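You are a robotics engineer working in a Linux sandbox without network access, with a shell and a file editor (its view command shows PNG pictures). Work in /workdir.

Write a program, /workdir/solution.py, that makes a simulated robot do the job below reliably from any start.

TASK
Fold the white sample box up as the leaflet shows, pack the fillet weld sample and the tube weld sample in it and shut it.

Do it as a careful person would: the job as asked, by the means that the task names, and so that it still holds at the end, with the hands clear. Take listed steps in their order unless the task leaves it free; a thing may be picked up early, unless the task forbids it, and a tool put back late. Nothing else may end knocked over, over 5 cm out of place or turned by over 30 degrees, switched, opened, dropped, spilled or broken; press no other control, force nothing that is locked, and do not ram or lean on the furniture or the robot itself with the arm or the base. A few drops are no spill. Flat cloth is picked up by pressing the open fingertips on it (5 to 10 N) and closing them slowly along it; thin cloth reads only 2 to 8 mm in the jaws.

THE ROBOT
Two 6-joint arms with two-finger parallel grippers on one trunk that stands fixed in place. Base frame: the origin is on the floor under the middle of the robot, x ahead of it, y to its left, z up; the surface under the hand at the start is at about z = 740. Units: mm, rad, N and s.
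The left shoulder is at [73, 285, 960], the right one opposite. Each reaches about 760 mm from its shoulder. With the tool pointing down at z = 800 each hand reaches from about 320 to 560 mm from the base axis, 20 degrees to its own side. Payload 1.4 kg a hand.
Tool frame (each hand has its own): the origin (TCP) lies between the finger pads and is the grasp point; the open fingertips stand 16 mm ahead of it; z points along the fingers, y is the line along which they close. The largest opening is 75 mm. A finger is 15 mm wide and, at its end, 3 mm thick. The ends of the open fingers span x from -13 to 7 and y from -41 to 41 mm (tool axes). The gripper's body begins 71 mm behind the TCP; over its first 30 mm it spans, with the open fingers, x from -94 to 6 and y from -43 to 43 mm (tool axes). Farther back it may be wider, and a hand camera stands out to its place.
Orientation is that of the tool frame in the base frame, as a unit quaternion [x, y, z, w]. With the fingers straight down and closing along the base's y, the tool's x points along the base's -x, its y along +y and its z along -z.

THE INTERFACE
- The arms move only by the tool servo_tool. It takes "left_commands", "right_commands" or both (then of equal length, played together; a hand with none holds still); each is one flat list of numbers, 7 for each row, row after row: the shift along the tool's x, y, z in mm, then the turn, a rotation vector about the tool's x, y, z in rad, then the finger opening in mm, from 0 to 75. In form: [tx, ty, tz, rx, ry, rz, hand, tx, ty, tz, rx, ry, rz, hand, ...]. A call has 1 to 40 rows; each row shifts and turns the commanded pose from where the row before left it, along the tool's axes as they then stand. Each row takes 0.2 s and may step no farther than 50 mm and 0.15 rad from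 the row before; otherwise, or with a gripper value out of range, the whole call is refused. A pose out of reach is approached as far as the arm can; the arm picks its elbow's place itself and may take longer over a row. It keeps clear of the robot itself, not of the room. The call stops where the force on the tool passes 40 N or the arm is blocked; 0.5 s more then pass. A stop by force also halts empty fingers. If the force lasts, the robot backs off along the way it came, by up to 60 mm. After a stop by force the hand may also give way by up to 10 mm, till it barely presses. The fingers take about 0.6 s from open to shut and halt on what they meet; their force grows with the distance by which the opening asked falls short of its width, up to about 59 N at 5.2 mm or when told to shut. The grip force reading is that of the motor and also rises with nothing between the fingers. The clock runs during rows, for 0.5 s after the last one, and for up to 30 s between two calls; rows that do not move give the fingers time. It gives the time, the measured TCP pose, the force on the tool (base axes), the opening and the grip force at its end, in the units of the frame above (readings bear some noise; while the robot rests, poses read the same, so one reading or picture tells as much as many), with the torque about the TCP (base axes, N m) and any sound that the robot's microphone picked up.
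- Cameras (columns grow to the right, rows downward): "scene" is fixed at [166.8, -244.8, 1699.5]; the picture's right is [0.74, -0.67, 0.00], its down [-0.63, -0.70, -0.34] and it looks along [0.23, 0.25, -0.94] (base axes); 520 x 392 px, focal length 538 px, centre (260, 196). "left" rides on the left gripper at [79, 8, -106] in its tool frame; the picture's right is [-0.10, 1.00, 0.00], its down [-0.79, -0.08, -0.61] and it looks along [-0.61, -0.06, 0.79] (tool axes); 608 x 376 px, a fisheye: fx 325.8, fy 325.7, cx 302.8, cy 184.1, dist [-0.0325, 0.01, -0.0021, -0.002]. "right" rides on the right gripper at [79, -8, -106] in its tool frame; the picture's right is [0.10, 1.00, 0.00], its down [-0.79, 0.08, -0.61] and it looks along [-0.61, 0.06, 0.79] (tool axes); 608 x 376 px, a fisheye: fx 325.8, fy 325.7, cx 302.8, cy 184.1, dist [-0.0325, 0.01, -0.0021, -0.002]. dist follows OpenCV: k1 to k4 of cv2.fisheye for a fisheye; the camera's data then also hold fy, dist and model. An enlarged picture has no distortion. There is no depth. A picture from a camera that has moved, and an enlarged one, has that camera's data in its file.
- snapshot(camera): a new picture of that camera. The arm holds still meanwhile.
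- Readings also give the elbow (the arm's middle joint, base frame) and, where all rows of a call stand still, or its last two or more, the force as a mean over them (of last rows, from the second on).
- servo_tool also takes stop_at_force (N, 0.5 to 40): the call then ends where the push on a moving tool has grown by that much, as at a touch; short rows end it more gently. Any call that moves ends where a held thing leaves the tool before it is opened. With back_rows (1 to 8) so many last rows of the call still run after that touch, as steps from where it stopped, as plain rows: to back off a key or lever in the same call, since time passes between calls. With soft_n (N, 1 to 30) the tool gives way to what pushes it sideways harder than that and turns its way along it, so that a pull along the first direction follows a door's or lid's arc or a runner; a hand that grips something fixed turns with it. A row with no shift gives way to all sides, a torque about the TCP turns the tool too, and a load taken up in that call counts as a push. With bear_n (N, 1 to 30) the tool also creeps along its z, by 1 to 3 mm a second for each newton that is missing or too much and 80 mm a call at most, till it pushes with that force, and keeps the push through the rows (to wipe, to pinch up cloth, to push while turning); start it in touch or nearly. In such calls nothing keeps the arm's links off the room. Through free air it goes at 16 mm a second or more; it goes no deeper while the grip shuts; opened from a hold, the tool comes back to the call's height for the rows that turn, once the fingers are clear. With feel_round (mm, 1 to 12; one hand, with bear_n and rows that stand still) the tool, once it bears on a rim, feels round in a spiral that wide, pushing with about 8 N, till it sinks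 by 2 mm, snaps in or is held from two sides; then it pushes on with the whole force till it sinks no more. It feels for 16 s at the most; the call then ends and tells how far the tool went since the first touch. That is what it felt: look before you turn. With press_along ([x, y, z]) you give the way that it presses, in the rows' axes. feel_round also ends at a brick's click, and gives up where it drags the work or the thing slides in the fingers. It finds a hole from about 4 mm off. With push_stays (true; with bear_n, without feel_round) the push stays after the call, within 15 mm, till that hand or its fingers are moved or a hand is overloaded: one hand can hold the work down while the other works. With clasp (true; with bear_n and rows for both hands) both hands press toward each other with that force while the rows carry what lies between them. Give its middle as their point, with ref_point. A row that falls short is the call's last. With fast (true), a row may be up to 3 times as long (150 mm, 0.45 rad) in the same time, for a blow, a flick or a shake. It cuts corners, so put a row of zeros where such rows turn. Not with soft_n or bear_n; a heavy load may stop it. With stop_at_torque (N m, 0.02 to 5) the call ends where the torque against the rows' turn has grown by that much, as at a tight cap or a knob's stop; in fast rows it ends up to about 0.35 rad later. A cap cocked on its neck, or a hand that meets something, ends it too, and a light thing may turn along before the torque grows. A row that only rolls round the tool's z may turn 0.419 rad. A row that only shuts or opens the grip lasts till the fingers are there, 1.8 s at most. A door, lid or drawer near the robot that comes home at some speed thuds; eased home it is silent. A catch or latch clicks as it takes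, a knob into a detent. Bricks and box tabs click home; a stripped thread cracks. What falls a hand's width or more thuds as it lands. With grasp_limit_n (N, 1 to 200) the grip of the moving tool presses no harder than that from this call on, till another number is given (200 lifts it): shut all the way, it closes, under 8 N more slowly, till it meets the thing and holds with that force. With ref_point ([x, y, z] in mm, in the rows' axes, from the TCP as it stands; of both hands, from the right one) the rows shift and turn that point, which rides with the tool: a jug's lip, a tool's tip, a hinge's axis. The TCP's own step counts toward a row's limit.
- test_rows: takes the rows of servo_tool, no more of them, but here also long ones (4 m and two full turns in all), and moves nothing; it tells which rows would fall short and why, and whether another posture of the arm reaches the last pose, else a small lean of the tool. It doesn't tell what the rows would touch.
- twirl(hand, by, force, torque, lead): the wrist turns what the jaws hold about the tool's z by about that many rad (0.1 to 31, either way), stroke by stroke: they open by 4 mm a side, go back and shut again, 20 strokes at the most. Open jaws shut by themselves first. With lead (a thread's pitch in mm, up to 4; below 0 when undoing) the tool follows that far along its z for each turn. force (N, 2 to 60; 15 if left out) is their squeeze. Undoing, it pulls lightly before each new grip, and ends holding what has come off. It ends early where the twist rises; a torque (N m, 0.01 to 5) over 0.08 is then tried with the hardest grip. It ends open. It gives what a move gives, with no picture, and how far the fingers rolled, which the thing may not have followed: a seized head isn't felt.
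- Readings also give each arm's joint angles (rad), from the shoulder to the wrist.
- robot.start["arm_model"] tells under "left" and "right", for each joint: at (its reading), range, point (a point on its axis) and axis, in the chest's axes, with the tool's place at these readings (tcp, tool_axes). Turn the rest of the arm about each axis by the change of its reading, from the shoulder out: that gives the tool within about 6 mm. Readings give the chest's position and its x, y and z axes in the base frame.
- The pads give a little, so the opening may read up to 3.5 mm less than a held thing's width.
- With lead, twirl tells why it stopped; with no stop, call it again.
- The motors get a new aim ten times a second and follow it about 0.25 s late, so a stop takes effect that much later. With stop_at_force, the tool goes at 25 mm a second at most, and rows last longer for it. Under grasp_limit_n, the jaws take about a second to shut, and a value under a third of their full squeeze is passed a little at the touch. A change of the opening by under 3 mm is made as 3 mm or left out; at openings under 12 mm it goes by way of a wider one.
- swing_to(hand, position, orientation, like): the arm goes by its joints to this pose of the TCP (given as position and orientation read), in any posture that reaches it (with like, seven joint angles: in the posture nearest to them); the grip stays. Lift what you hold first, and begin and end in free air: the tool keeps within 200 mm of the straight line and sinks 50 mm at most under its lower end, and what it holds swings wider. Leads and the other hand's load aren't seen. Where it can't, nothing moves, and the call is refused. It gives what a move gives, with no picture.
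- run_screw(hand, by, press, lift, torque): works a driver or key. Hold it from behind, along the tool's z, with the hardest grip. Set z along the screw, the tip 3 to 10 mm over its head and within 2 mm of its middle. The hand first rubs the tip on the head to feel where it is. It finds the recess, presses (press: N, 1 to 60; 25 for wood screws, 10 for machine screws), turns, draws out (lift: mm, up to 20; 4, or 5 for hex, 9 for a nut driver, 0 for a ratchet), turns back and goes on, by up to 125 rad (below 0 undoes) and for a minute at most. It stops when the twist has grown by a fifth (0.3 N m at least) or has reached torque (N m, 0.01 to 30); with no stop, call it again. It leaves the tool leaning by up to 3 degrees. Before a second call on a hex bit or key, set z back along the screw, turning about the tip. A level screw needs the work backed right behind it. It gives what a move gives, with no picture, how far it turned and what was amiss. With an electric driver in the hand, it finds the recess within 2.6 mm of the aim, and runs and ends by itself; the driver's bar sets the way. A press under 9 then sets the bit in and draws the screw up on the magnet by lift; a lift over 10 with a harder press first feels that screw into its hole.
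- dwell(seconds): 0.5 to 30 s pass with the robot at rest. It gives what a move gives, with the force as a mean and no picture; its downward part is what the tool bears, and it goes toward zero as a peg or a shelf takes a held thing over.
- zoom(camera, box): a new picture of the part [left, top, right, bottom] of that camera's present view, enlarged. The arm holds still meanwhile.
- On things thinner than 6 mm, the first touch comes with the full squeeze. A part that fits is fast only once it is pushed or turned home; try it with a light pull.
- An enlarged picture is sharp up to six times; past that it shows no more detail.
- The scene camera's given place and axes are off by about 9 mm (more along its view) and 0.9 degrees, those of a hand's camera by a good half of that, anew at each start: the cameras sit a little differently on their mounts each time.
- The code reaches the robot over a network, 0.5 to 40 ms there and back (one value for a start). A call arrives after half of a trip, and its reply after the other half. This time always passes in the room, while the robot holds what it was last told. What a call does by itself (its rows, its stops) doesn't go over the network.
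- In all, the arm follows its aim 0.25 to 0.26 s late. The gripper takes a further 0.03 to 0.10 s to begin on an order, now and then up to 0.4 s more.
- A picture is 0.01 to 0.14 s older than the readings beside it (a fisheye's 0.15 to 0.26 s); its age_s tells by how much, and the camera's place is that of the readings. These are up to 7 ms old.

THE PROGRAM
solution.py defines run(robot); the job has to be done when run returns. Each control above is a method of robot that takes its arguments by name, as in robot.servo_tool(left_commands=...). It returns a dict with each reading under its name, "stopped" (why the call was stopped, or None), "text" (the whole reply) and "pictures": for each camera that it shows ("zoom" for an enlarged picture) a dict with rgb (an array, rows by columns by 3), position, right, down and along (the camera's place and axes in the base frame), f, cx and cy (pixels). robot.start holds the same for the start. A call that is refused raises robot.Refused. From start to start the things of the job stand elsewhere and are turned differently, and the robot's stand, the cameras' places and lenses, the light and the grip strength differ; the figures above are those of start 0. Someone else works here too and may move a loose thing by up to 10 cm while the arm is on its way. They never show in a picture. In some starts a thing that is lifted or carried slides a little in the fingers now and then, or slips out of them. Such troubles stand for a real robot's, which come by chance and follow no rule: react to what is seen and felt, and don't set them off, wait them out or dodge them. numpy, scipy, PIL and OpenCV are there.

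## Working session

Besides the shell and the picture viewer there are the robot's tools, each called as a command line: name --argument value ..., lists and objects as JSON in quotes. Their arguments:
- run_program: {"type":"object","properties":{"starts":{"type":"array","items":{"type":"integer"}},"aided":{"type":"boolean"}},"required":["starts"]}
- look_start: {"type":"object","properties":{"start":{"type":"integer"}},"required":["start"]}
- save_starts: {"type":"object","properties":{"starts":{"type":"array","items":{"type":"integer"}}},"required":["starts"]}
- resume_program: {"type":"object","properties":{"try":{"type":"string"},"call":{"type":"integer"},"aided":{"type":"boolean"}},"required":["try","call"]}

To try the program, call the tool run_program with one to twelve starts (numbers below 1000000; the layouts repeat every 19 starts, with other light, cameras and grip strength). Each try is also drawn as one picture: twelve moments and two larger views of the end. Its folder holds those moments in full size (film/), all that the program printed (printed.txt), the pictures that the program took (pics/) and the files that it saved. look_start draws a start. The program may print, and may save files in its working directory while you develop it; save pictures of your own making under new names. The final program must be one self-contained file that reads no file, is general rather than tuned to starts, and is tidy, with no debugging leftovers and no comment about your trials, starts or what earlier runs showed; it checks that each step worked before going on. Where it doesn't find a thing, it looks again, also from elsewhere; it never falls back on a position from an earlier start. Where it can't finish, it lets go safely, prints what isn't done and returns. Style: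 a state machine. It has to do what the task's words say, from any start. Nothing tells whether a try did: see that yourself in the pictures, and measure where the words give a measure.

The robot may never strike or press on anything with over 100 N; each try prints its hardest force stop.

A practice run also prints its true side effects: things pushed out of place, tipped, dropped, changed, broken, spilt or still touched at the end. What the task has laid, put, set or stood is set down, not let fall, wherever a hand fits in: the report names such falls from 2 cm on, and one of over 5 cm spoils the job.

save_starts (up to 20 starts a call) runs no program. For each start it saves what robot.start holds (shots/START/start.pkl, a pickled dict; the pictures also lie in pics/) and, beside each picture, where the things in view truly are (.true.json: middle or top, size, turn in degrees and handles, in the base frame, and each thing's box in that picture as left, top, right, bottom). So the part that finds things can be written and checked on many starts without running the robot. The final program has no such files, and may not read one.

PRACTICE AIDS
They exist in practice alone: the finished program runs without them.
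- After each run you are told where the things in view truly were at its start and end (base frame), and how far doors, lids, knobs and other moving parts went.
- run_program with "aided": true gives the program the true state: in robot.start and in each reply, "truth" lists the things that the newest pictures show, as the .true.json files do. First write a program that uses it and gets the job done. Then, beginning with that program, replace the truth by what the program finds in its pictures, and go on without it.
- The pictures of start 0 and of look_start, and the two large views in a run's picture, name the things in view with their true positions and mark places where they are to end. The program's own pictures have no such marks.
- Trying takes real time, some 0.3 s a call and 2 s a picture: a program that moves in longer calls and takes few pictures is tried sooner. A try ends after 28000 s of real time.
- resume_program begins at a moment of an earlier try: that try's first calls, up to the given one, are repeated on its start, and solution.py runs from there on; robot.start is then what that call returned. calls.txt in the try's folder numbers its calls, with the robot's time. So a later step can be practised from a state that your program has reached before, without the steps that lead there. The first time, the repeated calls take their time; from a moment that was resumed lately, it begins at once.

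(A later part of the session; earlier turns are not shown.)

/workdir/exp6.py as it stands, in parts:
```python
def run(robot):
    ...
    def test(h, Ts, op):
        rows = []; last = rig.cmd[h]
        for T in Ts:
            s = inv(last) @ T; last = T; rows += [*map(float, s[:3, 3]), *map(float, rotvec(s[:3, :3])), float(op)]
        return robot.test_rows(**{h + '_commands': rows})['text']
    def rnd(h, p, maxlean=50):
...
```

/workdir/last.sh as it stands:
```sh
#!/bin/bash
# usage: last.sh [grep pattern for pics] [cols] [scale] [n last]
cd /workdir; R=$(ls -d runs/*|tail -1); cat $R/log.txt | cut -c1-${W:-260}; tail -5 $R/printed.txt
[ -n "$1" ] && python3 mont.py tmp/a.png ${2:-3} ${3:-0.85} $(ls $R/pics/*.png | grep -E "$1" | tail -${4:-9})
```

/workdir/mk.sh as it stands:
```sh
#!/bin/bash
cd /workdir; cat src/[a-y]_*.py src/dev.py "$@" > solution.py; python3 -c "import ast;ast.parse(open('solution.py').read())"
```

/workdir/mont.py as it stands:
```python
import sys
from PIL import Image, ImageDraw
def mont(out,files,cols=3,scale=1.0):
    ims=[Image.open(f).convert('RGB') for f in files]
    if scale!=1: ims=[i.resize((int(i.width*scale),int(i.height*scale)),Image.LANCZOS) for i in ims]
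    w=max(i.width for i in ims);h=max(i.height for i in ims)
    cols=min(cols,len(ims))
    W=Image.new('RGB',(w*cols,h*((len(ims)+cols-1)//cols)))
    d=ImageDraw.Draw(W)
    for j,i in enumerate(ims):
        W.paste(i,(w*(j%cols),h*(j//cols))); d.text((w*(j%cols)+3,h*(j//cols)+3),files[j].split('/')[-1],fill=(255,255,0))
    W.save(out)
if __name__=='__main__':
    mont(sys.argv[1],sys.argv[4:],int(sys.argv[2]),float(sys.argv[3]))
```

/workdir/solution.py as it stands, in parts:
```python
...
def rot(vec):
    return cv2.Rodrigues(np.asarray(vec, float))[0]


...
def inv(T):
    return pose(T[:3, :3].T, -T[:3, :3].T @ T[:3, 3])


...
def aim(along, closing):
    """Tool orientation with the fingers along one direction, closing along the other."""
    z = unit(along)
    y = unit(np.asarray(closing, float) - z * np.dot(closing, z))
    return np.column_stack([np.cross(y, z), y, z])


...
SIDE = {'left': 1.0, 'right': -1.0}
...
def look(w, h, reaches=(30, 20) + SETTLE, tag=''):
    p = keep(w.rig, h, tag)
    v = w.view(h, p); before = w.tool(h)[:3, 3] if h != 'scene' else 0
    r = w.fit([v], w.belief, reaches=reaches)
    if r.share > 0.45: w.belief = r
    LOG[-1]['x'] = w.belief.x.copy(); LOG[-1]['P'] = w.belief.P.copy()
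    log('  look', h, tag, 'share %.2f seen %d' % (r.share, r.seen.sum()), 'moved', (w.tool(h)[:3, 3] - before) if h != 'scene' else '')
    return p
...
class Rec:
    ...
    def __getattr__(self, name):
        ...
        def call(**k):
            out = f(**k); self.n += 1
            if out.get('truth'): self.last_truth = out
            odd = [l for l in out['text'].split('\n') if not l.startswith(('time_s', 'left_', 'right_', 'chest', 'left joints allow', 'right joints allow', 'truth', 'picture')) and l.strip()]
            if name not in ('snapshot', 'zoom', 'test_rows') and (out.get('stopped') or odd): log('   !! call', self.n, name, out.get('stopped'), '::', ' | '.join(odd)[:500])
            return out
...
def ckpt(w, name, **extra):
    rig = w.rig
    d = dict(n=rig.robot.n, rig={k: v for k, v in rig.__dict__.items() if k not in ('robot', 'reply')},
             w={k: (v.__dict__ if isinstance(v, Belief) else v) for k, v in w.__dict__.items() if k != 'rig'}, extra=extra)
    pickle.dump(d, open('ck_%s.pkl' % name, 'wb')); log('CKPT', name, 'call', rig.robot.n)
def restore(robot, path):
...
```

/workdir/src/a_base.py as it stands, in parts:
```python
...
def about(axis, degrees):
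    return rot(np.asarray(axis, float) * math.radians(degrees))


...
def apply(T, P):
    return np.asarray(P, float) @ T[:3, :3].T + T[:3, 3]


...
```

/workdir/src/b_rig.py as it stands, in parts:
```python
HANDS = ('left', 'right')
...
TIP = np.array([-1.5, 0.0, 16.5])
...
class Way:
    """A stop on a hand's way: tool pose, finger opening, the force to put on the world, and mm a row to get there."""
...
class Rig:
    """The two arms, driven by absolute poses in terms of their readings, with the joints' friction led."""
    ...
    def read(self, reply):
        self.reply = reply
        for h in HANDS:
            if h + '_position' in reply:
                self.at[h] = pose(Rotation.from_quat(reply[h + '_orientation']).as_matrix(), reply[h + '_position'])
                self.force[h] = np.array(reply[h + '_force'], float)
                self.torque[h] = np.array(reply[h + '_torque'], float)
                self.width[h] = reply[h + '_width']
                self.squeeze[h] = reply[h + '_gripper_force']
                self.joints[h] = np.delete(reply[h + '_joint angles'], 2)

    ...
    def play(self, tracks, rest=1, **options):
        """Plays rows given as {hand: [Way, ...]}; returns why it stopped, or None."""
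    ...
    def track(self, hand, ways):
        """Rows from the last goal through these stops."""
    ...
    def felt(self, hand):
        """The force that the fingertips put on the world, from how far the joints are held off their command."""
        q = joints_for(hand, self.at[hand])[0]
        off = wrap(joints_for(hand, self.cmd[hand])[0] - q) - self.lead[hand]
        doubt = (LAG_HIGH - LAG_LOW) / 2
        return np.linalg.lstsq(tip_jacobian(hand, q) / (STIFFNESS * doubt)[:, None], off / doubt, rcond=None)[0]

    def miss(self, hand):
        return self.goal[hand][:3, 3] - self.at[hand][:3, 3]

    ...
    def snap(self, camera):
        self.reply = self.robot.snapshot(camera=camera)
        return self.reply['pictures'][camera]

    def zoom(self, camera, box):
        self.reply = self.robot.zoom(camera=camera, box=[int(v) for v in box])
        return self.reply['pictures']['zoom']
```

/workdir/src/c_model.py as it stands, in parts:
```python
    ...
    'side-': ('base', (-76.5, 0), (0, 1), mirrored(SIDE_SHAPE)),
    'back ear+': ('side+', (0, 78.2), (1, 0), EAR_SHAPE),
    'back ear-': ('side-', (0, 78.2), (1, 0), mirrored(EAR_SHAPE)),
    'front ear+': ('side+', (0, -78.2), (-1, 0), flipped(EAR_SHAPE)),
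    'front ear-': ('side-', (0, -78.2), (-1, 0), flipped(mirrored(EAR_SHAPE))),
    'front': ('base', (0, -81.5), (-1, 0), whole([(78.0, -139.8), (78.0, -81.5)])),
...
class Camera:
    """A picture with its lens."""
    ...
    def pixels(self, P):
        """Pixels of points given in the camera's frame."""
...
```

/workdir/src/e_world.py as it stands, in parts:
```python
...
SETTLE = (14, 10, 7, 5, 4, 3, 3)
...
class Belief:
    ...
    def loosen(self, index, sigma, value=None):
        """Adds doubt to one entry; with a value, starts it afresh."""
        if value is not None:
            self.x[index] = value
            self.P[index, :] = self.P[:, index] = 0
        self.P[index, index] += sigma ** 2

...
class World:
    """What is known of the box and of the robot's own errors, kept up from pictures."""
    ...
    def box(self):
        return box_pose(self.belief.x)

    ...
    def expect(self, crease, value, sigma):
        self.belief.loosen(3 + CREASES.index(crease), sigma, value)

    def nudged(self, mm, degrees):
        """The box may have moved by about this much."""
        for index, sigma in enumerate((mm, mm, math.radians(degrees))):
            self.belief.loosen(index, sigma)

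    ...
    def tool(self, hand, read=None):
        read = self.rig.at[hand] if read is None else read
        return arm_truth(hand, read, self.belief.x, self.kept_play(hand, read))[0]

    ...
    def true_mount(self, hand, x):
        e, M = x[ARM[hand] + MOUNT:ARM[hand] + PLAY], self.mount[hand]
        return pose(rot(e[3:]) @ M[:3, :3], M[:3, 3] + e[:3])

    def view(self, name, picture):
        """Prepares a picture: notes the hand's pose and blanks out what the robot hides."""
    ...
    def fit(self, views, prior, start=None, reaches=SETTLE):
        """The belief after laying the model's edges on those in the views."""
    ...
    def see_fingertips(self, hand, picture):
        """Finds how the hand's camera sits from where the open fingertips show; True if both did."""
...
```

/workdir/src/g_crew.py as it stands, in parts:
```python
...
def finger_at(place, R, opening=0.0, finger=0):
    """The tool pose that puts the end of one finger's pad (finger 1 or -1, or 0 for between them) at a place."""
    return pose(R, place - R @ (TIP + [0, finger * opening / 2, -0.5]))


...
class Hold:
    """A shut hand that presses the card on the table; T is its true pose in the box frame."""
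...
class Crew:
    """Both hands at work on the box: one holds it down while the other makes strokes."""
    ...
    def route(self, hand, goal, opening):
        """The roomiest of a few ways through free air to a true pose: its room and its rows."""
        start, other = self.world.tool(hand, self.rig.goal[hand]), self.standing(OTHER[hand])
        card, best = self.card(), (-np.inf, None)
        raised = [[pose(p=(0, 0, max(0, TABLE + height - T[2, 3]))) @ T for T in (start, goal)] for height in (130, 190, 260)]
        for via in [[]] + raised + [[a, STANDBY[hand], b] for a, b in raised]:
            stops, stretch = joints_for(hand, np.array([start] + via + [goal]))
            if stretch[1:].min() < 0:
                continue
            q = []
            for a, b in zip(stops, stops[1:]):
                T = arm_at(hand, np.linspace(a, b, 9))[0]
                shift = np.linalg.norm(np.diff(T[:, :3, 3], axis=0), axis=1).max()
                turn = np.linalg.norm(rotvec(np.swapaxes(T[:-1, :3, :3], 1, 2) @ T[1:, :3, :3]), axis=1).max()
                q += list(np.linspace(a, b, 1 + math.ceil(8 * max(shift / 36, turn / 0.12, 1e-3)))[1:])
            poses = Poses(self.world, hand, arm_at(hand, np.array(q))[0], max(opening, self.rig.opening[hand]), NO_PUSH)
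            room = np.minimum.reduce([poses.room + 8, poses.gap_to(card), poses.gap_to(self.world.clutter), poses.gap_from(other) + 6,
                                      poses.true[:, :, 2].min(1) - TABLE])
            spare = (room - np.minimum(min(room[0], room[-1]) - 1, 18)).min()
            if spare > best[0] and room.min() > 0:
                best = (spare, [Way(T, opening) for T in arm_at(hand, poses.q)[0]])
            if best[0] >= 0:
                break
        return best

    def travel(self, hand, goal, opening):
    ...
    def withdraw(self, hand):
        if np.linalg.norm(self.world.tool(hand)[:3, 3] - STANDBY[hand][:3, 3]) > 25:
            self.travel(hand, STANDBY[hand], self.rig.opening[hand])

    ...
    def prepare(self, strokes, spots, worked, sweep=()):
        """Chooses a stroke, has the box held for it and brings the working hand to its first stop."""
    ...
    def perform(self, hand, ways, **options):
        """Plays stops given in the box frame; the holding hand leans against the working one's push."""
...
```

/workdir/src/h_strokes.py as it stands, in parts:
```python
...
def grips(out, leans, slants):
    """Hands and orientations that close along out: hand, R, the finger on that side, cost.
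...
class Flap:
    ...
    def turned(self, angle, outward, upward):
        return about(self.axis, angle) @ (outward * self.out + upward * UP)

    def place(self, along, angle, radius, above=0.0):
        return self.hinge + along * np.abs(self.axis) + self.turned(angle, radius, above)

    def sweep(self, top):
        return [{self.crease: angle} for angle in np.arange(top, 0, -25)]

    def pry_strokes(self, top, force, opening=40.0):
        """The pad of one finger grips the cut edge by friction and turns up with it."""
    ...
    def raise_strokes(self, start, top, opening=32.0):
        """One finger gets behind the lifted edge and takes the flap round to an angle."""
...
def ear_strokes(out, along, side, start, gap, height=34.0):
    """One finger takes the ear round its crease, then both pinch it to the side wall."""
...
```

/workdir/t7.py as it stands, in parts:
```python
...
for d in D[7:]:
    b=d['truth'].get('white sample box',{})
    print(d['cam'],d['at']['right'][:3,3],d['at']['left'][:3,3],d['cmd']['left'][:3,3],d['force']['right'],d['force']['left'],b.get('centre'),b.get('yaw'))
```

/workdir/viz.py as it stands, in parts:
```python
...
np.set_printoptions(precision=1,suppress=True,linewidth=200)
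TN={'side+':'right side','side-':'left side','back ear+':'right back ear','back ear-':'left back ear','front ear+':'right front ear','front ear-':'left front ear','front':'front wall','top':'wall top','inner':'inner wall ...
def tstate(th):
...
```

```bash
cd /workdir; cp src/dev.py tmp/src_old/dev_v2.py; cat > src/dev.py <<'E'


import pickle
LOG = []
_f = open('log.txt', 'w')
np.set_printoptions(precision=1, suppress=True, linewidth=200)
X, Y = np.eye(3)[:2]
def log(*a):
    print(*a, file=_f, flush=True)
def truth(reply):
    return {t['name'].replace('white sample box ', ''): t for t in reply.get('truth', [])}
TN={'side+':'right side','side-':'left side','back ear+':'right back ear','back ear-':'left back ear','front ear+':'right front ear','front ear-':'left front ear','front':'front wall','top':'wall top','inner':'inner wall','back':'back wall','lid':'lid','wing+':'right lid wing','wing-':'left lid wing','flap':'lid flap'}
SHORT={'side+':'S+','side-':'S-','back ear+':'be+','back ear-':'be-','front ear+':'fe+','front ear-':'fe-','front':'F','top':'T','inner':'I','back':'B','lid':'L','wing+':'w+','wing-':'w-','flap':'fl'}
def true_angles(reply):
    th = truth(reply)
    return {k: th[v]['now'] for k, v in TN.items() if v in th}
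_last = {}
def angles(reply, full=False):
    b = truth(reply).get('white sample box', {}); A = true_angles(reply)
    if b: A['box'] = (*b['centre'], b['yaw'], b['tilt'])
    out = ' '.join('%s=%s' % (SHORT.get(k, k), '%.0f' % v if k != 'box' else ','.join('%d' % u for u in v)) for k, v in A.items()
                   if (v != _last.get(k) if k == 'box' else abs(v - (0 if full else _last.get(k, 0))) > 0.9))
    for k, v in A.items():
        if k == 'box' or abs(v - _last.get(k, 0)) > 0.9: _last[k] = v
    return out
def keep(w, cam, tag, pic=None):
    rig = w.rig
    p = rig.snap(cam) if pic is None else pic
    LOG.append(dict(tag=tag, cam=cam, pic=p, at=dict(rig.at), width=dict(rig.width), truth=truth(rig.reply), x=w.belief.x.copy(), P=w.belief.P.copy(), last_look=dict(w.last_look)))
    pickle.dump(LOG[-1], open('d%03d_%s.pkl' % (rig.robot.n, cam), 'wb'))
    return p
def zoom_at(rig, P, half=45):
    c = rig.__dict__.get('scene_data')
    d = np.asarray(P) - c['position']; u = c['cx'] + c['f'] * (d @ c['right']) / (d @ c['along']); v = c['cy'] + c['f'] * (d @ c['down']) / (d @ c['along'])
    half = half * c['f'] / np.linalg.norm(d)
    u = np.clip(u, half, 520 - half); v = np.clip(v, half * .75, 392 - half * .75)
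    return rig.zoom('scene', [u - half, v - half * .75, u + half, v + half * .75])
def seed(w, reply, sig=1.0):
    th = truth(reply); b = th['white sample box']
    for i, (v, s) in enumerate(zip((b['centre'][0], b['centre'][1], math.radians(b['yaw'])), (sig, sig, 0.01 * sig))): w.belief.loosen(i, s, v)
    for k, v in TN.items():
        if v in th: w.expect(k, th[v]['now'], 1.0)
def sync(w):
    for k, v in true_angles(w.rig.reply).items(): w.expect(k, v, 1.0)
def look(w, h, reaches=(20,) + SETTLE, tag=''):
    p = keep(w, h, tag); sync(w)
    v = w.view(h, p); before = w.tool(h)[:3, 3] if h != 'scene' else 0
    r = w.fit([v], w.belief, reaches=reaches)
    if r.share > 0.4: w.belief = r
    b = truth(w.rig.reply).get('white sample box')
    log('  look', w.rig.robot.n, h, tag, 'share %.2f seen %d' % (r.share, r.seen.sum()), 'moved', (w.tool(h)[:3, 3] - before) if h != 'scene' else '',
        'boxerr', w.belief.x[:3] * [1, 1, 57.3] - [*b['centre'][:2], b['yaw']] if b else '')
    return p
World.look = look
def lean(toward, deg, cam_dir):
    a, c = math.radians(toward), math.radians(cam_dir)
    R = aim([0, 0, -1], [math.sin(c), -math.cos(c), 0])
    return rot(np.array([math.sin(a), -math.cos(a), 0]) * math.radians(deg)) @ R
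def calibrate(c):
    w, rig = c.world, c.rig
    rig.play({h: rig.track(h, [Way(STANDBY[h])]) for h in HANDS})
    rig.scene_data = {k: v for k, v in keep(w, 'scene', 'scene').items() if k != 'rgb'}
    for h in HANDS:
        s = SIDE[h]
        for i, (p, cd) in enumerate([((20, 0, 130), 180 - 40 * s), ((10, 60 * s, 50), 180 - 90 * s), ((40, 0, 50), 180)]):
            c.travel(h, w.box @ finger_at(np.array(p, float), lean(0, 0, cd)), 75.0)
            pic = look(w, h, (40, 30, 20) + SETTLE)
            if i == 0: log('tips', w.see_fingertips(h, pic))
        c.withdraw(h)
class Rec:
    def __init__(self, robot, n=0):
        self.r, self.n, self.start, self.Refused = robot, n, robot.start, robot.Refused
    def __getattr__(self, name):
        f = getattr(self.r, name)
        def call(**k):
            out = f(**k); self.n += 1
            odd = [l for l in out['text'].split('\n') if not l.startswith(('time_s', 'left_', 'right_', 'chest', 'left joints allow', 'right joints allow', 'truth', 'picture')) and l.strip()]
            if name not in ('snapshot', 'zoom', 'test_rows') and (out.get('stopped') or odd): log('   !! call', self.n, name, out.get('stopped'), '::', ' | '.join(odd)[:400])
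            return out
        return call
def ckpt(c, name, **extra):
    w, rig = c.world, c.rig
    d = dict(n=rig.robot.n, rig={k: v for k, v in rig.__dict__.items() if k not in ('robot', 'reply')}, hold=c.hold and vars(c.hold),
             w={k: (v.__dict__ if isinstance(v, Belief) else v) for k, v in w.__dict__.items() if k != 'rig'}, extra=extra)
    pickle.dump(d, open('ck_%s.pkl' % name, 'wb')); log('CKPT', name, 'call', rig.robot.n, angles(rig.reply, True))
def restore(robot, path):
    import glob
    run, name = path.split('/')
    d = pickle.load(open(glob.glob('/workdir/runs/%s*/ck_%s.pkl' % (run, name))[0], 'rb'))
    rig = Rig.__new__(Rig); rig.__dict__.update(d['rig']); rig.robot = Rec(robot, d['n']); rig.reply = robot.start
    w = World(rig); b = d['w'].pop('belief'); w.__dict__.update(d['w']); w.belief.__dict__.update(b)
    c = Crew(w)
    if d['hold']: c.hold = Hold(None, None); c.hold.__dict__.update(d['hold'])
    return c, w, rig
def begin(robot):
    rig = Rig(Rec(robot)); w = World(rig); seed(w, robot.start); c = Crew(w)
    return c, w, rig
def tip(w, h, tag='', finger=0):
    rig = w.rig; R = w.box[:3, :3]
    log(tag, h[0], 'tip', apply(inv(w.box) @ w.tool(h), TIP + [0, finger * rig.width[h] / 2, -.5]), 'w %.0f' % rig.width[h], 'miss', (rig.miss(h) @ R).round().astype(int), 'felt', (rig.felt(h) @ R).round().astype(int), '|', angles(rig.reply))
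def shot(w, P=(0, 0, 30), half=170):
    keep(w, 'scene', 'z', zoom_at(w.rig, apply(w.box, P), half))
def tell(c, s):
    T = s.ways[2].T; h = c.hold
    log('stroke %s z%s x%s' % (s.hand, (T[:3, 2] * 10).round().astype(int), (T[:3, 0] * 10).round().astype(int)), 'hold %s z%s felt %s' % (apply(h.T, TIP)[:2].round(), (h.T[:3, 2] * 10).round().astype(int), c.rig.felt(h.hand).round()) if h else '')
def stepwise(c, s, every=2, shots=(), first=1, last=None, P=(0, 0, 30)):
    tell(c, s); ways = s.ways[:last]
    for i in range(first, len(ways), every):
        c.perform(s.hand, ways[i:i + every]); tip(c.world, s.hand, ' %d' % min(i + every - 1, len(ways) - 1))
        if any(i <= k < i + every for k in shots): shot(c.world, P); keep(c.world, s.hand, 'mid')
    sync(c.world); c.world.nudged(1.5, 0.5)
E
cat > exp7.py <<'E'


def run(robot):
    c, w, rig = begin(robot)
    calibrate(c); ckpt(c, 'cal')
    for s, sg in (('+', 1), ('-', -1)):
        F = SIDES[s]; spots = [(-sg * x, y, abs(y) / 40) for x in (5, 35) for y in (-60, -30, 0, 30, 60)]
        stepwise(c, c.prepare(F.pry_strokes(28, 7), spots, F.panels, F.sweep(25)), 3)
        ckpt(c, 'pry' + s)
        stepwise(c, c.prepare(F.raise_strokes(w.angles['side' + s], 140), spots, F.panels, F.sweep(140)), 3, shots=(13,))
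        ckpt(c, 'side' + s)
    for e, sy in (('back', 1), ('front', -1)):
        for s, sg in (('+', 1), ('-', -1)):
            n = e + ' ear' + s; spots = [(-sg * x, -sy * y, y / 60) for x in (-20, 10, 35) for y in (20, 55, 105)]
            stepwise(c, c.prepare(ear_strokes(sg * X, sy * Y, w.angles['side' + s], w.angles[n], 25), spots, [n, 'side' + s], [{n: a} for a in (45, 90, 150)]), 3, shots=(9,))
            ckpt(c, n.replace(' ', ''))
E
./mk.sh exp7.py
```

```text
(no output)
```

run_program --starts '[1]' --aided true

```text
start 1: the program crashed; ended at 22 s after 13 calls; force stops 0; side effects: none; picture: runs/016_start1/film.png
truly, at the start (base frame, mm): white sample box middle [375.0, 14.0, 741.0], turned 35.0 degrees; fillet weld sample middle [452.0, -250.0, 749.0], turned 143.0 degrees; white sample box inside top [374.0, 16.0, 743.0], turned 35.0 degrees; tube weld sample middle [317.0, -239.0, 751.0], turned -115.0 degrees; white sample box left back ear middle [227.0, 41.0, 741.0], turned to 0.0 degrees (shut 90.0, open 0.0); white sample box back wall middle [311.0, 105.0, 741.0], turned to -0.0 degrees (shut 90.0, open 0.0); white sample box left side middle [289.0, -47.0, 741.0], turned to -0.0 degrees (shut 90.0, open 0.0); white sample box left lid wing middle [171.0, 139.0, 741.0], turned to 0.0 degrees (shut 90.0, open 0.0); white sample box lid middle [249.0, 191.0, 741.0], turned to 0.0 degrees (shut 90.0, open 0.0); white sample box right back ear middle [398.0, 163.0, 741.0], turned to 0.0 degrees (shut 90.0, open 0.0); white sample box left front ear middle [351.0, -134.0, 741.0], turned to -0.0 degrees (shut 90.0, open 0.0); white sample box right side middle [461.0, 76.0, 741.0], turned to -0.0 degrees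 (shut 90.0, open 0.0); white sample box front wall middle [439.0, -76.0, 741.0], turned to -0.0 degrees (shut 90.0, open 0.0); white sample box right lid wing middle [324.0, 248.0, 741.0], turned to 0.0 degrees (shut 90.0, open 0.0); white sample box wall top middle [458.0, -102.0, 741.0], turned to -0.0 degrees (shut 90.0, open 0.0); white sample box inner wall middle [476.0, -128.0, 741.0], turned to -0.0 degrees (shut 90.0, open 0.0)
truly, at the end (base frame, mm): white sample box middle [375.0, 14.0, 741.0], turned 35.0 degrees; fillet weld sample middle [452.0, -250.0, 749.0], turned 143.0 degrees; white sample box inside top [374.0, 16.0, 743.0], turned 35.0 degrees; tube weld sample middle [317.0, -239.0, 751.0], turned -115.0 degrees; white sample box front wall middle [439.0, -76.0, 741.0], turned to -0.0 degrees (shut 90.0, open 0.0); white sample box wall top middle [458.0, -102.0, 741.0], turned to -0.0 degrees (shut 90.0, open 0.0); white sample box right front ear middle [523.0, -12.0, 741.0], turned to -0.0 degrees (shut 90.0, open 0.0); white sample box inner wall middle [476.0, -128.0, 741.0], turned to -0.0 degrees (shut 90.0, open 0.0); white sample box right side middle [461.0, 76.0, 741.0], turned to -0.0 degrees (shut 90.0, open 0.0); white sample box left front ear middle [351.0, -134.0, 741.0], turned to -0.0 degrees (shut 90.0, open 0.0); white sample box left side middle [289.0, -47.0, 741.0], turned to -0.0 degrees (shut 90.0, open 0.0); white sample box back wall middle [311.0, 105.0, 741.0], turned to -0.0 degrees (shut 90.0, open 0.0); white sample box right back ear middle [398.0, 163.0, 741.0], turned to 0.0 degrees (shut 90.0, open 0.0); white sample box left back ear middle [227.0, 41.0, 741.0], turned to 0.0 degrees (shut 90.0, open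 0.0); white sample box right lid wing middle [324.0, 248.0, 741.0], turned to 0.0 degrees (shut 90.0, open 0.0); white sample box lid flap middle [191.0, 273.0, 741.0], turned to 0.0 degrees (shut 90.0, open 0.0)
truly, parts that move: white sample box left back ear turns from 90 (shut) to 0 (open) degrees: 0 at the start, 0 to 0 on the way, 0 at the end; white sample box back wall turns from 90 (shut) to 0 (open) degrees: -0 at the start, -0 to -0 on the way, -0 at the end; white sample box left side turns from 90 (shut) to 0 (open) degrees: -0 at the start, -0 to -0 on the way, -0 at the end; white sample box left lid wing turns from 90 (shut) to 0 (open) degrees: 0 at the start, 0 to 0 on the way, 0 at the end; white sample box lid turns from 90 (shut) to 0 (open) degrees: 0 at the start, 0 to 0 on the way, 0 at the end; white sample box right back ear turns from 90 (shut) to 0 (open) degrees: 0 at the start, 0 to 0 on the way, 0 at the end; white sample box left front ear turns from 90 (shut) to 0 (open) degrees: -0 at the start, -0 to -0 on the way, -0 at the end; white sample box right side turns from 90 (shut) to 0 (open) degrees: -0 at the start, -0 to -0 on the way, -0 at the end
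Traceback (most recent call last):
  File "solution.py", line 1331, in run
    calibrate(c); ckpt(c, 'cal')
    ~~~~~~~~~^^^
  File "solution.py", line 1281, in calibrate
    c.travel(h, w.box @ finger_at(np.array(p, float), lean(0, 0, cd)), 75.0)
    ~~~~~~~~^^^^^^^^^^^^^^^^^^^^^^^^^^^^^^^^^^^^^^^^^^^^^^^^^^^^^^^^^^^^^^^^
  File "solution.py", line 1047, in travel
    stop = self.rig.play({hand: rows}, rest=2)
  File "solution.py", line 217, in play
    raise Trouble(f'the {h} hand cannot reach')
<run_path>.Trouble: the right hand cannot reach
```

```bash
cd /workdir; W=170 ./last.sh
```

```text
  look 4 left  share 0.93 seen 393 moved [  1.3   2.4 -10.7] boxerr [-0.2 -0.   0.4]
tips True
  look 6 left  share 0.95 seen 253 moved [ 1.1  1.2 -0.5] boxerr [-0.3 -0.1  0.4]
  look 8 left  share 0.95 seen 285 moved [-1.4 -1.2  0.5] boxerr [-0.3 -0.   0.5]
  look 11 right  share 0.92 seen 388 moved [-6.6  3.8  0.7] boxerr [-0.2  0.1  0.5]
tips True
  look 13 right  share 0.94 seen 238 moved [-1.8 -0.1  1.7] boxerr [-0.2  0.1  0.5]
  File "solution.py", line 1047, in travel
    stop = self.rig.play({hand: rows}, rest=2)
  File "solution.py", line 217, in play
    raise Trouble(f'the {h} hand cannot reach')
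<run_path>.Trouble: the right hand cannot reach
```

```bash
cd /workdir; sed -i 's/np.minimum.reduce(\[poses.room + 8, /np.minimum.reduce([poses.room, /' src/g_crew.py; sed -i 's/((40, 0, 50), 180)\]/((-30, -20, 50), 180)]/' src/dev.py; ./mk.sh exp7.py
```

```text
(no output)
```

run_program --starts '[1]' --aided true

```text
start 1: the program crashed; ended at 117 s after 60 calls; force stops 0; side effects: sample box is still touched; picture: runs/017_start1/film.png
truly, at the start (base frame, mm): white sample box middle [375.0, 14.0, 741.0], turned 35.0 degrees; fillet weld sample middle [452.0, -250.0, 749.0], turned 143.0 degrees; white sample box inside top [374.0, 16.0, 743.0], turned 35.0 degrees; tube weld sample middle [317.0, -239.0, 751.0], turned -115.0 degrees; white sample box left back ear middle [227.0, 41.0, 741.0], turned to 0.0 degrees (shut 90.0, open 0.0); white sample box back wall middle [311.0, 105.0, 741.0], turned to -0.0 degrees (shut 90.0, open 0.0); white sample box left side middle [289.0, -47.0, 741.0], turned to -0.0 degrees (shut 90.0, open 0.0); white sample box left lid wing middle [171.0, 139.0, 741.0], turned to 0.0 degrees (shut 90.0, open 0.0); white sample box lid middle [249.0, 191.0, 741.0], turned to 0.0 degrees (shut 90.0, open 0.0); white sample box right back ear middle [398.0, 163.0, 741.0], turned to 0.0 degrees (shut 90.0, open 0.0); white sample box left front ear middle [351.0, -134.0, 741.0], turned to -0.0 degrees (shut 90.0, open 0.0); white sample box right side middle [461.0, 76.0, 741.0], turned to -0.0 degrees (shut 90.0, open 0.0); white sample box front wall middle [439.0, -76.0, 741.0], turned to -0.0 degrees (shut 90.0, open 0.0); white sample box right lid wing middle [324.0, 248.0, 741.0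], turned to 0.0 degrees (shut 90.0, open 0.0); white sample box wall top middle [458.0, -102.0, 741.0], turned to -0.0 degrees (shut 90.0, open 0.0); white sample box inner wall middle [476.0, -128.0, 741.0], turned to -0.0 degrees (shut 90.0, open 0.0)
truly, at the end (base frame, mm): white sample box middle [373.0, 15.0, 741.0], turned 36.0 degrees; fillet weld sample middle [452.0, -250.0, 749.0], turned 143.0 degrees; white sample box inside top [372.0, 16.0, 743.0], turned 36.0 degrees; tube weld sample middle [317.0, -239.0, 751.0], turned -115.0 degrees; white sample box right side middle [458.0, 77.0, 742.0], turned to 0.0 degrees (shut 90.0, open 0.0); white sample box back wall middle [308.0, 104.0, 742.0], turned to 0.0 degrees (shut 90.0, open 0.0); white sample box left side middle [288.0, -48.0, 742.0], turned to 0.0 degrees (shut 90.0, open 0.0); white sample box front wall middle [439.0, -75.0, 742.0], turned to 0.0 degrees (shut 90.0, open 0.0); white sample box right back ear middle [395.0, 164.0, 742.0], turned to 0.1 degrees (shut 90.0, open 0.0); white sample box right front ear middle [522.0, -10.0, 742.0], turned to 0.0 degrees (shut 90.0, open 0.0); white sample box left front ear middle [352.0, -135.0, 742.0], turned to 0.0 degrees (shut 90.0, open 0.0); white sample box wall top middle [458.0, -101.0, 742.0], turned to -0.0 degrees (shut 90.0, open 0.0); white sample box left back ear middle [224.0, 39.0, 742.0], turned to 0.0 degrees (shut 90.0, open 0.0); white sample box inner wall middle [477.0, -127.0, 742.0], turned to -0.0 degrees (shut 90.0, open 0.0); white sample box lid middle [245.0, 189.0, 742.0], turned to -0.0 degrees (shut 90.0, open 0.0); white sample box right lid wing middle [319.0, 247.0, 742.0], turned to 0.0 degrees (shut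 90.0, open 0.0)
truly, parts that move: white sample box left back ear turns from 90 (shut) to 0 (open) degrees: 0 at the start, 0 to 0 on the way, 0 at the end; white sample box back wall turns from 90 (shut) to 0 (open) degrees: -0 at the start, -0 to -0 on the way, 0 at the end; white sample box left side turns from 90 (shut) to 0 (open) degrees: -0 at the start, -0 to -0 on the way, 0 at the end; white sample box left lid wing turns from 90 (shut) to 0 (open) degrees: 0 at the start, 0 to 0 on the way, 0 at the end; white sample box lid turns from 90 (shut) to 0 (open) degrees: 0 at the start, 0 to 0 on the way, -0 at the end; white sample box right back ear turns from 90 (shut) to 0 (open) degrees: 0 at the start, 0 to 0.1 on the way, 0.1 at the end; white sample box left front ear turns from 90 (shut) to 0 (open) degrees: -0 at the start, -0 to -0 on the way, 0 at the end; white sample box right side turns from 90 (shut) to 0 (open) degrees: -0 at the start, -0 to 11.1 on the way, 0 at the end
Traceback (most recent call last):
  File "solution.py", line 1341, in run
    stepwise(c, c.prepare(ear_strokes(sg * X, sy * Y, w.angles['side' + s], w.angles[n], 25), spots, [n, 'side' + s], [{n: a} for a in (45, 90, 150)]), 3, shots=(9,))
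                          ~~~~~~~~~~~^^^^^^^^^^^^^^^^^^^^^^^^^^^^^^^^^^^^^^^^^^^^^^^^^^^^^^^
  File "solution.py", line 1192, in ear_strokes
    hinge = (76.5 + height / math.tan(math.radians(side))) * out + 78.2 * along + height * UP
                    ~~~~~~~^~~~~~~~~~~~~~~~~~~~~~~~~~~~~~
ZeroDivisionError: float division by zero
```

```bash
cd /workdir; W=170 ./last.sh | tail -n +9
```

```text
CKPT cal call 16 box=375,14,741,35,0
  look 18 right  share 0.94 seen 304 moved [ 0.2 -1.9 -0.7] boxerr [-0.1  0.1  0.5]
  look 22 left  share 0.92 seen 300 moved [ 0.5 -0.6  1.7] boxerr [-1.3  0.1  0.6]
stroke left z[ -2   0 -10] x[ 0 10  0] hold [-35.   0.] z[  3  -2 -10] felt [  0.  -0. -18.]
 3 l tip [111.3  27.4   6. ] w 41 miss [ 1  0 -3] felt [-7  0 -3] | 
 6 l tip [110.1  27.4  13. ] w 41 miss [-1  1  1] felt [-8  0  3] | S+=11 box=375,14,741,36,0
 9 l tip [62.8 31.7 10.3] w 40 miss [41 -4 11] felt [ 0  1 -2] | S+=0 box=373,14,741,36,0
 12 l tip [125.6  26.8  64.4] w 40 miss [ 0  1 -2] felt [0 0 0] | 
CKPT pry+ call 26 
  look 28 left  share 0.92 seen 260 moved [-0.3 -0.6  0.2] boxerr [0.5 0.8 0.3]
stroke left z[ -2   0 -10] x[ 0 10  0] hold [-35.   0.] z[  3  -2 -10] felt [  0.  -0. -18.]
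 3 l tip [114.2  27.3   5.7] w 32 miss [ 0  0 -1] felt [-4  1  0] | 
 6 l tip [69.8 31.9 35.3] w 32 miss [26 -4 -3] felt [0 0 1] | 
 9 l tip [45.4 33.3 48.4] w 32 miss [25 -5 -2] felt [0 0 1] | 
 12 l tip [18.8 34.1 37.6] w 32 miss [25 -6  4] felt [ 0  0 -1] | 
 15 l tip [32.9 30.4 40.3] w 32 miss [11 -2  3] felt [0 0 0] | 
 18 l tip [95.  27.1 62.9] w 32 miss [ 0  1 -1] felt [0 0 0] | 
 19 l tip [96.  28.8 95.9] w 32 miss [-1 -1  1] felt [0 0 1] | 
CKPT side+ call 37 
  look 41 left  share 0.96 seen 319 moved [-0.5  0.1 -0.5] boxerr [0.9 0.4 0.7]
  look 45 right  share 0.88 seen 235 moved [2.1 0.9 2.7] boxerr [0.9 2.4 0.1]
stroke right z[  2   0 -10] x[ 0 10  0] hold [35.  0.] z[ -3  -2 -10] felt [ -0.  -0. -18.]
 3 r tip [-53.4 -30.5  27.3] w 40 miss [-57   2 -23] felt [1 0 0] | 
 6 r tip [-35.  -29.1  35. ] w 40 miss [-71   0 -20] felt [-1  0  2] | 
 9 r tip [-39.1 -28.6  24.9] w 40 miss [-63   0  -4] felt [0 0 1] | 
 12 r tip [-127.2  -28.4   62.1] w 40 miss [2 0 0] felt [0 0 1] | 
CKPT pry- call 49 
  look 51 right  share 0.88 seen 242 moved [-0.2  0.3  0. ] boxerr [1.3 2.1 0.1]
stroke right z[  2   2 -10] x[ 0 10  2] hold [35.  0.] z[ -3  -2 -10] felt [ -0.   0. -17.]
 3 r tip [-117.   -29.6    5.1] w 32 miss [2 2 0] felt [ 6  1 -3] | box=373,15,741,36,0
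 6 r tip [-56.7 -33.1  51.7] w 32 miss [-39   4 -19] felt [-1  0  2] | 
 9 r tip [-31.5 -33.8  64.2] w 32 miss [-39   5 -17] felt [0 1 0] | 
 12 r tip [-12.6 -35.1  49.6] w 32 miss [-31   6  -8] felt [ 0  0 -1] | 
 15 r tip [-30.9 -33.8  45.7] w 32 miss [-13   5  -3] felt [0 1 0] | 
 18 r tip [-94.1 -29.9  61.6] w 32 miss [-1  2  0] felt [ 0  1 -1] | 
 19 r tip [-94.1 -29.9  97.7] w 32 miss [-1  2 -1] felt [ 0  1 -1] | 
CKPT side- call 60 
                          ~~~~~~~~~~~^^^^^^^^^^^^^^^^^^^^^^^^^^^^^^^^^^^^^^^^^^^^^^^^^^^^^^^
  File "solution.py", line 1192, in ear_strokes
    hinge = (76.5 + height / math.tan(math.radians(side))) * out + 78.2 * along + height * UP
                    ~~~~~~~^~~~~~~~~~~~~~~~~~~~~~~~~~~~~~
ZeroDivisionError: float division by zero
```

```bash
cd /workdir; cat >> src/dev.py <<'E'
def tipzoom(w, h, finger, half=24):
    cam = Camera(w.rig.snap(h)) if not hasattr(w, 'cam_' + h) else getattr(w, 'cam_' + h); setattr(w, 'cam_' + h, cam)
    u, v = cam.pixels(apply(inv(w.true_mount(h, w.belief.x)), [6, finger * w.rig.width[h] / 2, 12]))
    w.rig.zoom(h, [u - half * 1.6, v - half, u + half * 1.6, v + half])
E
cat > exp8.py <<'E'


def run(robot):
    c, w, rig = restore(robot, '017/pry-')
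    F = SIDES['-']; spots = [(35, 0, 0)]
    s = c.prepare(F.pry_strokes(28, 7), spots, F.panels, F.sweep(25)); tell(c, s); h = s.hand
    R = s.ways[0].T[:3, :3]; finger = int(np.sign(R[:, 1] @ F.out)); along = apply(s.ways[0].T, TIP)[1]
    def way(angle, radius, above, push=(0, 0), pace=4.0):
        return Way(finger_at(F.place(along, angle, radius, above - 1.5), about(F.axis, angle) @ R, 40, finger), 40, F.turned(angle, *push), pace)
    L = 58.5
    for tag, ws in [('down', [way(0, L + 7, 10, pace=15), way(0, L + 6, 0, (0, -2))]), ('F0', [way(0, L - 1, 0, (0, -2))]), ('F2', [way(0, L - 2, 0, (-2, -2))]), ('F4', [way(0, L - 3, 0, (-4, -2))]),
                    ('F5.5', [way(0, L - 3, 0, (-5.5, -2))]), ('F7', [way(0, L - 3, 0, (-7, -2))]), ('F9', [way(0, L - 3, 0, (-9, -2))]), ('a6', [way(6, L - 4, 2, (-9, 1.5))]), ('a12', [way(12, L - 4, 2, (-9, 3))])]:
        c.perform(h, ws); tip(w, h, tag, finger); log('      F', -rig.force[h] @ w.box[:3, :3]); tipzoom(w, h, finger)
E
./mk.sh exp8.py
```

```text
(no output)
```

resume_program --try "017_start1" --call 49 --aided true

```text
start 1: the program ran to its end; ended at 112 s after 21 calls; force stops 0; side effects: sample box is still touched; sample box left side is still touched; picture: runs/018_start1/film.png
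truly, at the start (base frame, mm): white sample box middle [375.0, 14.0, 741.0], turned 35.0 degrees; fillet weld sample middle [452.0, -250.0, 749.0], turned 143.0 degrees; white sample box inside top [374.0, 16.0, 743.0], turned 35.0 degrees; tube weld sample middle [317.0, -239.0, 751.0], turned -115.0 degrees; white sample box left back ear middle [227.0, 41.0, 741.0], turned to 0.0 degrees (shut 90.0, open 0.0); white sample box back wall middle [311.0, 105.0, 741.0], turned to -0.0 degrees (shut 90.0, open 0.0); white sample box left side middle [289.0, -47.0, 741.0], turned to -0.0 degrees (shut 90.0, open 0.0); white sample box left lid wing middle [171.0, 139.0, 741.0], turned to 0.0 degrees (shut 90.0, open 0.0); white sample box lid middle [249.0, 191.0, 741.0], turned to 0.0 degrees (shut 90.0, open 0.0); white sample box right back ear middle [398.0, 163.0, 741.0], turned to 0.0 degrees (shut 90.0, open 0.0); white sample box left front ear middle [351.0, -134.0, 741.0], turned to -0.0 degrees (shut 90.0, open 0.0); white sample box right side middle [461.0, 76.0, 741.0], turned to -0.0 degrees (shut 90.0, open 0.0); white sample box front wall middle [439.0, -76.0, 741.0], turned to -0.0 degrees (shut 90.0, open 0.0); white sample box right lid wing middle [324.0, 248.0, 741.0], turned to 0.0 degrees (shut 90.0, open 0.0); white sample box wall top middle [458.0, -102.0, 741.0], turned to -0.0 degrees (shut 90.0, open 0.0); white sample box inner wall middle [476.0, -128.0, 741.0], turned to -0.0 degrees (shut 90.0, open 0.0)
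truly, at the end (base frame, mm): white sample box middle [374.0, 15.0, 741.0], turned 36.0 degrees; fillet weld sample middle [452.0, -250.0, 749.0], turned 143.0 degrees; white sample box inside top [373.0, 16.0, 743.0], turned 36.0 degrees; tube weld sample middle [317.0, -239.0, 751.0], turned -115.0 degrees; white sample box left side middle [289.0, -48.0, 747.0], turned to 11.3 degrees (shut 90.0, open 0.0); white sample box right side middle [459.0, 78.0, 742.0], turned to 0.0 degrees (shut 90.0, open 0.0); white sample box left front ear middle [353.0, -134.0, 747.0], turned to 0.0 degrees (shut 90.0, open 0.0); white sample box back wall middle [308.0, 104.0, 741.0], turned to 0.0 degrees (shut 90.0, open 0.0); white sample box front wall middle [440.0, -74.0, 742.0], turned to 0.0 degrees (shut 90.0, open 0.0); white sample box right back ear middle [395.0, 164.0, 742.0], turned to 0.1 degrees (shut 90.0, open 0.0); white sample box right front ear middle [523.0, -9.0, 742.0], turned to 0.0 degrees (shut 90.0, open 0.0); white sample box left back ear middle [225.0, 39.0, 747.0], turned to 0.0 degrees (shut 90.0, open 0.0); white sample box wall top middle [459.0, -100.0, 742.0], turned to -0.0 degrees (shut 90.0, open 0.0); white sample box inner wall middle [478.0, -126.0, 742.0], turned to -0.0 degrees (shut 90.0, open 0.0); white sample box lid middle [245.0, 189.0, 742.0], turned to -0.0 degrees (shut 90.0, open 0.0); white sample box right lid wing middle [319.0, 248.0, 741.0], turned to 0.0 degrees (shut 90.0, open 0.0)
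truly, parts that move: white sample box left back ear turns from 90 (shut) to 0 (open) degrees: 0 at the start, 0 to 0 on the way, 0 at the end; white sample box back wall turns from 90 (shut) to 0 (open) degrees: -0 at the start, -0 to -0 on the way, 0 at the end; white sample box left side turns from 90 (shut) to 0 (open) degrees: -0 at the start, -0 to 11.3 on the way, 11.3 at the end; white sample box left lid wing turns from 90 (shut) to 0 (open) degrees: 0 at the start, 0 to 0 on the way, 0 at the end; white sample box lid turns from 90 (shut) to 0 (open) degrees: 0 at the start, 0 to 0 on the way, -0 at the end; white sample box right back ear turns from 90 (shut) to 0 (open) degrees: 0 at the start, 0 to 0.1 on the way, 0.1 at the end; white sample box left front ear turns from 90 (shut) to 0 (open) degrees: -0 at the start, -0 to -0 on the way, 0 at the end; white sample box right side turns from 90 (shut) to 0 (open) degrees: -0 at the start, -0 to 11.1 on the way, 0 at the end
```

```bash
cd /workdir; W=170 ./last.sh zoom 3 0.7 9
```

```text
  look 51 right  share 0.89 seen 226 moved [-0.2 -0.  -0.2] boxerr [1.3 2.6 0.1]
stroke right z[  2   0 -10] x[ 0 10  0] hold [35.  0.] z[ -3  -2 -10] felt [ -0.   0. -17.]
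down r tip [-147.9  -28.9    0.8] w 40 miss [ 7  1 -1] felt [ 1  1 -4] | box=373,14,741,36,0
      F [ 1.   0.3 -7.6]
F0 r tip [-147.3  -28.7    0.9] w 40 miss [13  1  0] felt [ 2  1 -5] | 
      F [ 4.3  0.5 -7.7]
F2 r tip [-146.7  -29.1    0.8] w 40 miss [13  1  0] felt [ 4  1 -6] | 
      F [ 5.5 -0.1 -6.3]
F4 r tip [-133.1  -30.4    1.3] w 40 miss [ 1  2 -1] felt [ 5  1 -4] | box=374,15,741,36,0
      F [ 4.7  0.5 -4.3]
F5.5 r tip [-132.6  -30.7    1.3] w 40 miss [ 0  3 -1] felt [ 6  1 -4] | 
      F [ 9.  -0.2 -3.4]
F7 r tip [-132.   -30.9    1.3] w 40 miss [ 0  3 -1] felt [ 8  1 -5] | 
      F [ 8.3 -0.4 -4.2]
F9 r tip [-131.   -31.2    1.3] w 41 miss [-1  3 -1] felt [10  1 -5] | 
      F [12.   1.7 -4.4]
a6 r tip [-130.9  -30.4    6.3] w 41 miss [0 2 1] felt [9 0 1] | S-=5
      F [12.6  0.2  0.8]
a12 r tip [-130.4  -30.8   12.6] w 41 miss [0 3 1] felt [9 0 1] | S-=11
      F [13.4  0.5  1.6]
```

View /workdir/tmp/a.png

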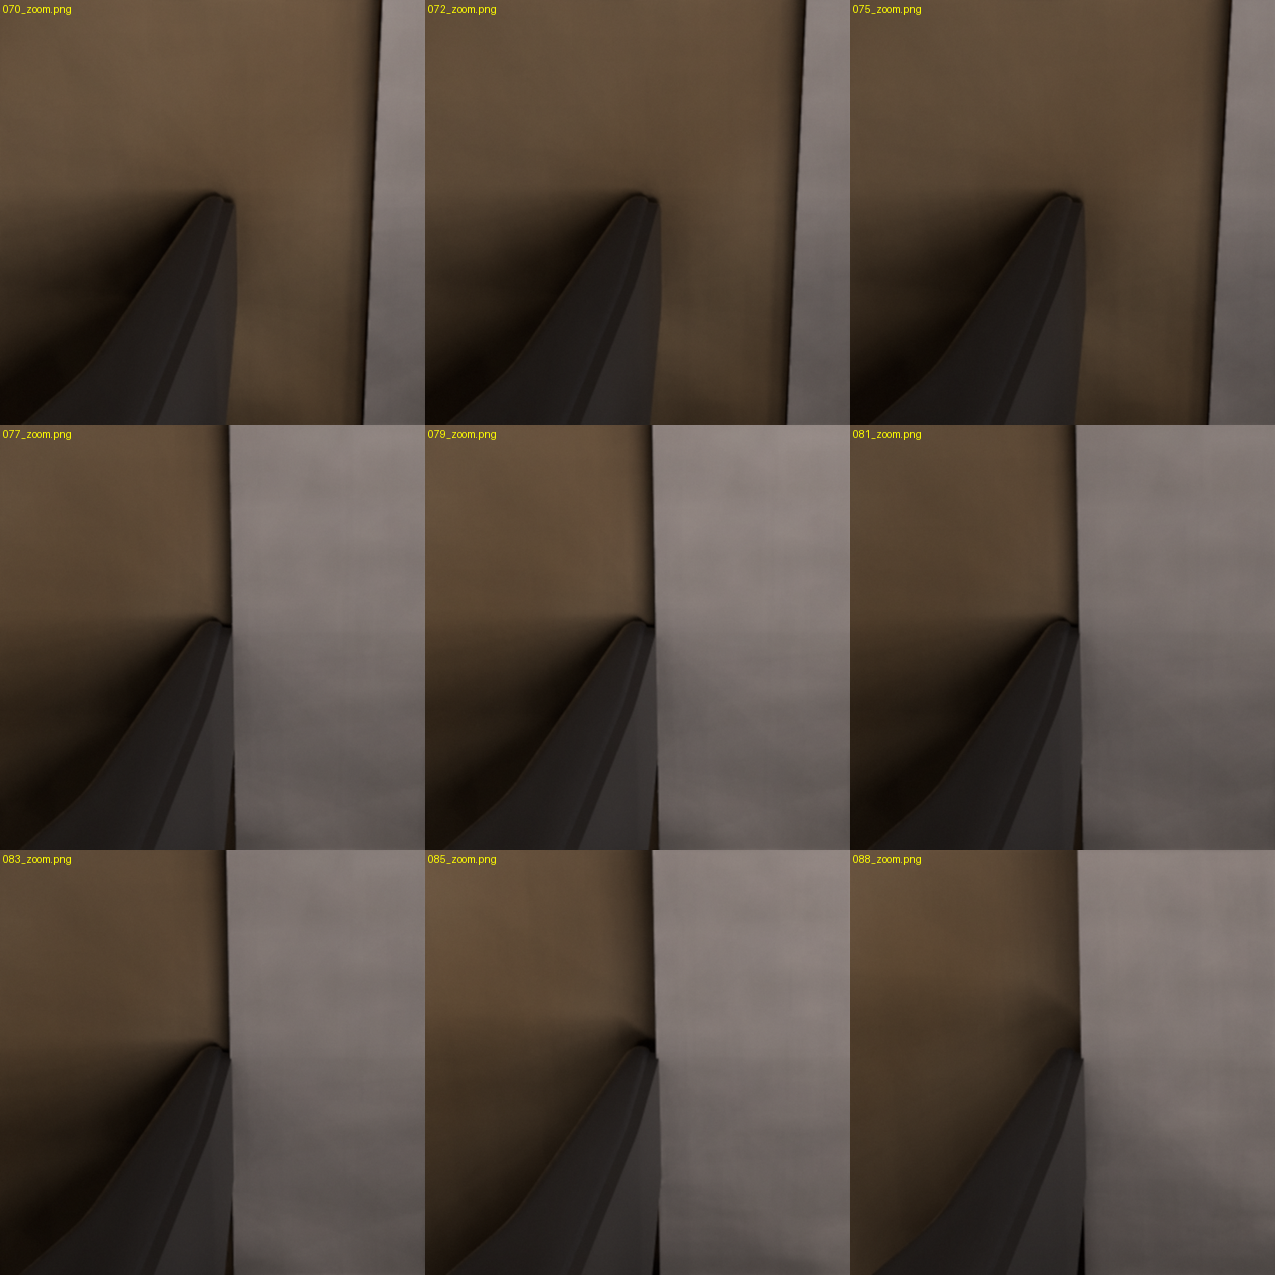

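```bash
cd /workdir; cat > exp8.py <<'E'


def run(robot):
    c, w, rig = restore(robot, '017/pry-')
    F = SIDES['-']; h = 'right'; L = 58.5
    for lean_, slant in ((10, 0), (2, 0), (20, 0), (10, 22), (10, -15), (30, 0)):
        R, finger = [(R, f) for hh, R, f, _ in grips(F.out, [(lean_, 0)], [(slant, 0)]) if hh == h and R[1, 0] > 0][0]
        def way(angle, radius, above, push=(0, 0), pace=4.0):
            return Way(finger_at(F.place(-20, angle, radius, above - 1.5), R, 40, finger), 40, F.turned(angle, *push), pace)
        try:
            c.perform(h, [way(0, L + 7, 40, pace=20)]); look(w, h)
            c.perform(h, [way(0, L + 7, 10, pace=15), way(0, L + 5, 0, (0, -1.5)), way(0, L, 0, (-2, -0.5)), way(0, L - 1, 0, (-3, -1)), way(0, L - 1, 0, (-3, -3)), way(0, L - 3, 0, (-11, -3))]); tip(w, h, 'load %d %d' % (lean_, slant), finger)
            c.perform(h, [way(4, L - 4, 2, (-11, 1)), way(8, L - 4, 2, (-11, 2)), way(12, L - 4, 2, (-11, 3))]); tip(w, h, ' up', finger)
            for f in (9.5, 8, 7, 6, 5, 4, 3):
                c.perform(h, [way(12, L - 3, 2, (-f, 3))], rest=2)
                a = true_angles(rig.reply).get('side-')
                log('    F', f, 'angle', a, 'F', -rig.force[h] @ w.box[:3, :3], 'z %.1f' % apply(inv(w.box) @ w.tool(h), TIP + [0, finger * 20, -.5])[2])
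                if a is not None and a < 5: break
            c.perform(h, [way(12, L - 3, 25, pace=15)])
        except Trouble as e: log(e)
E
./mk.sh exp8.py
```

```text
(no output)
```

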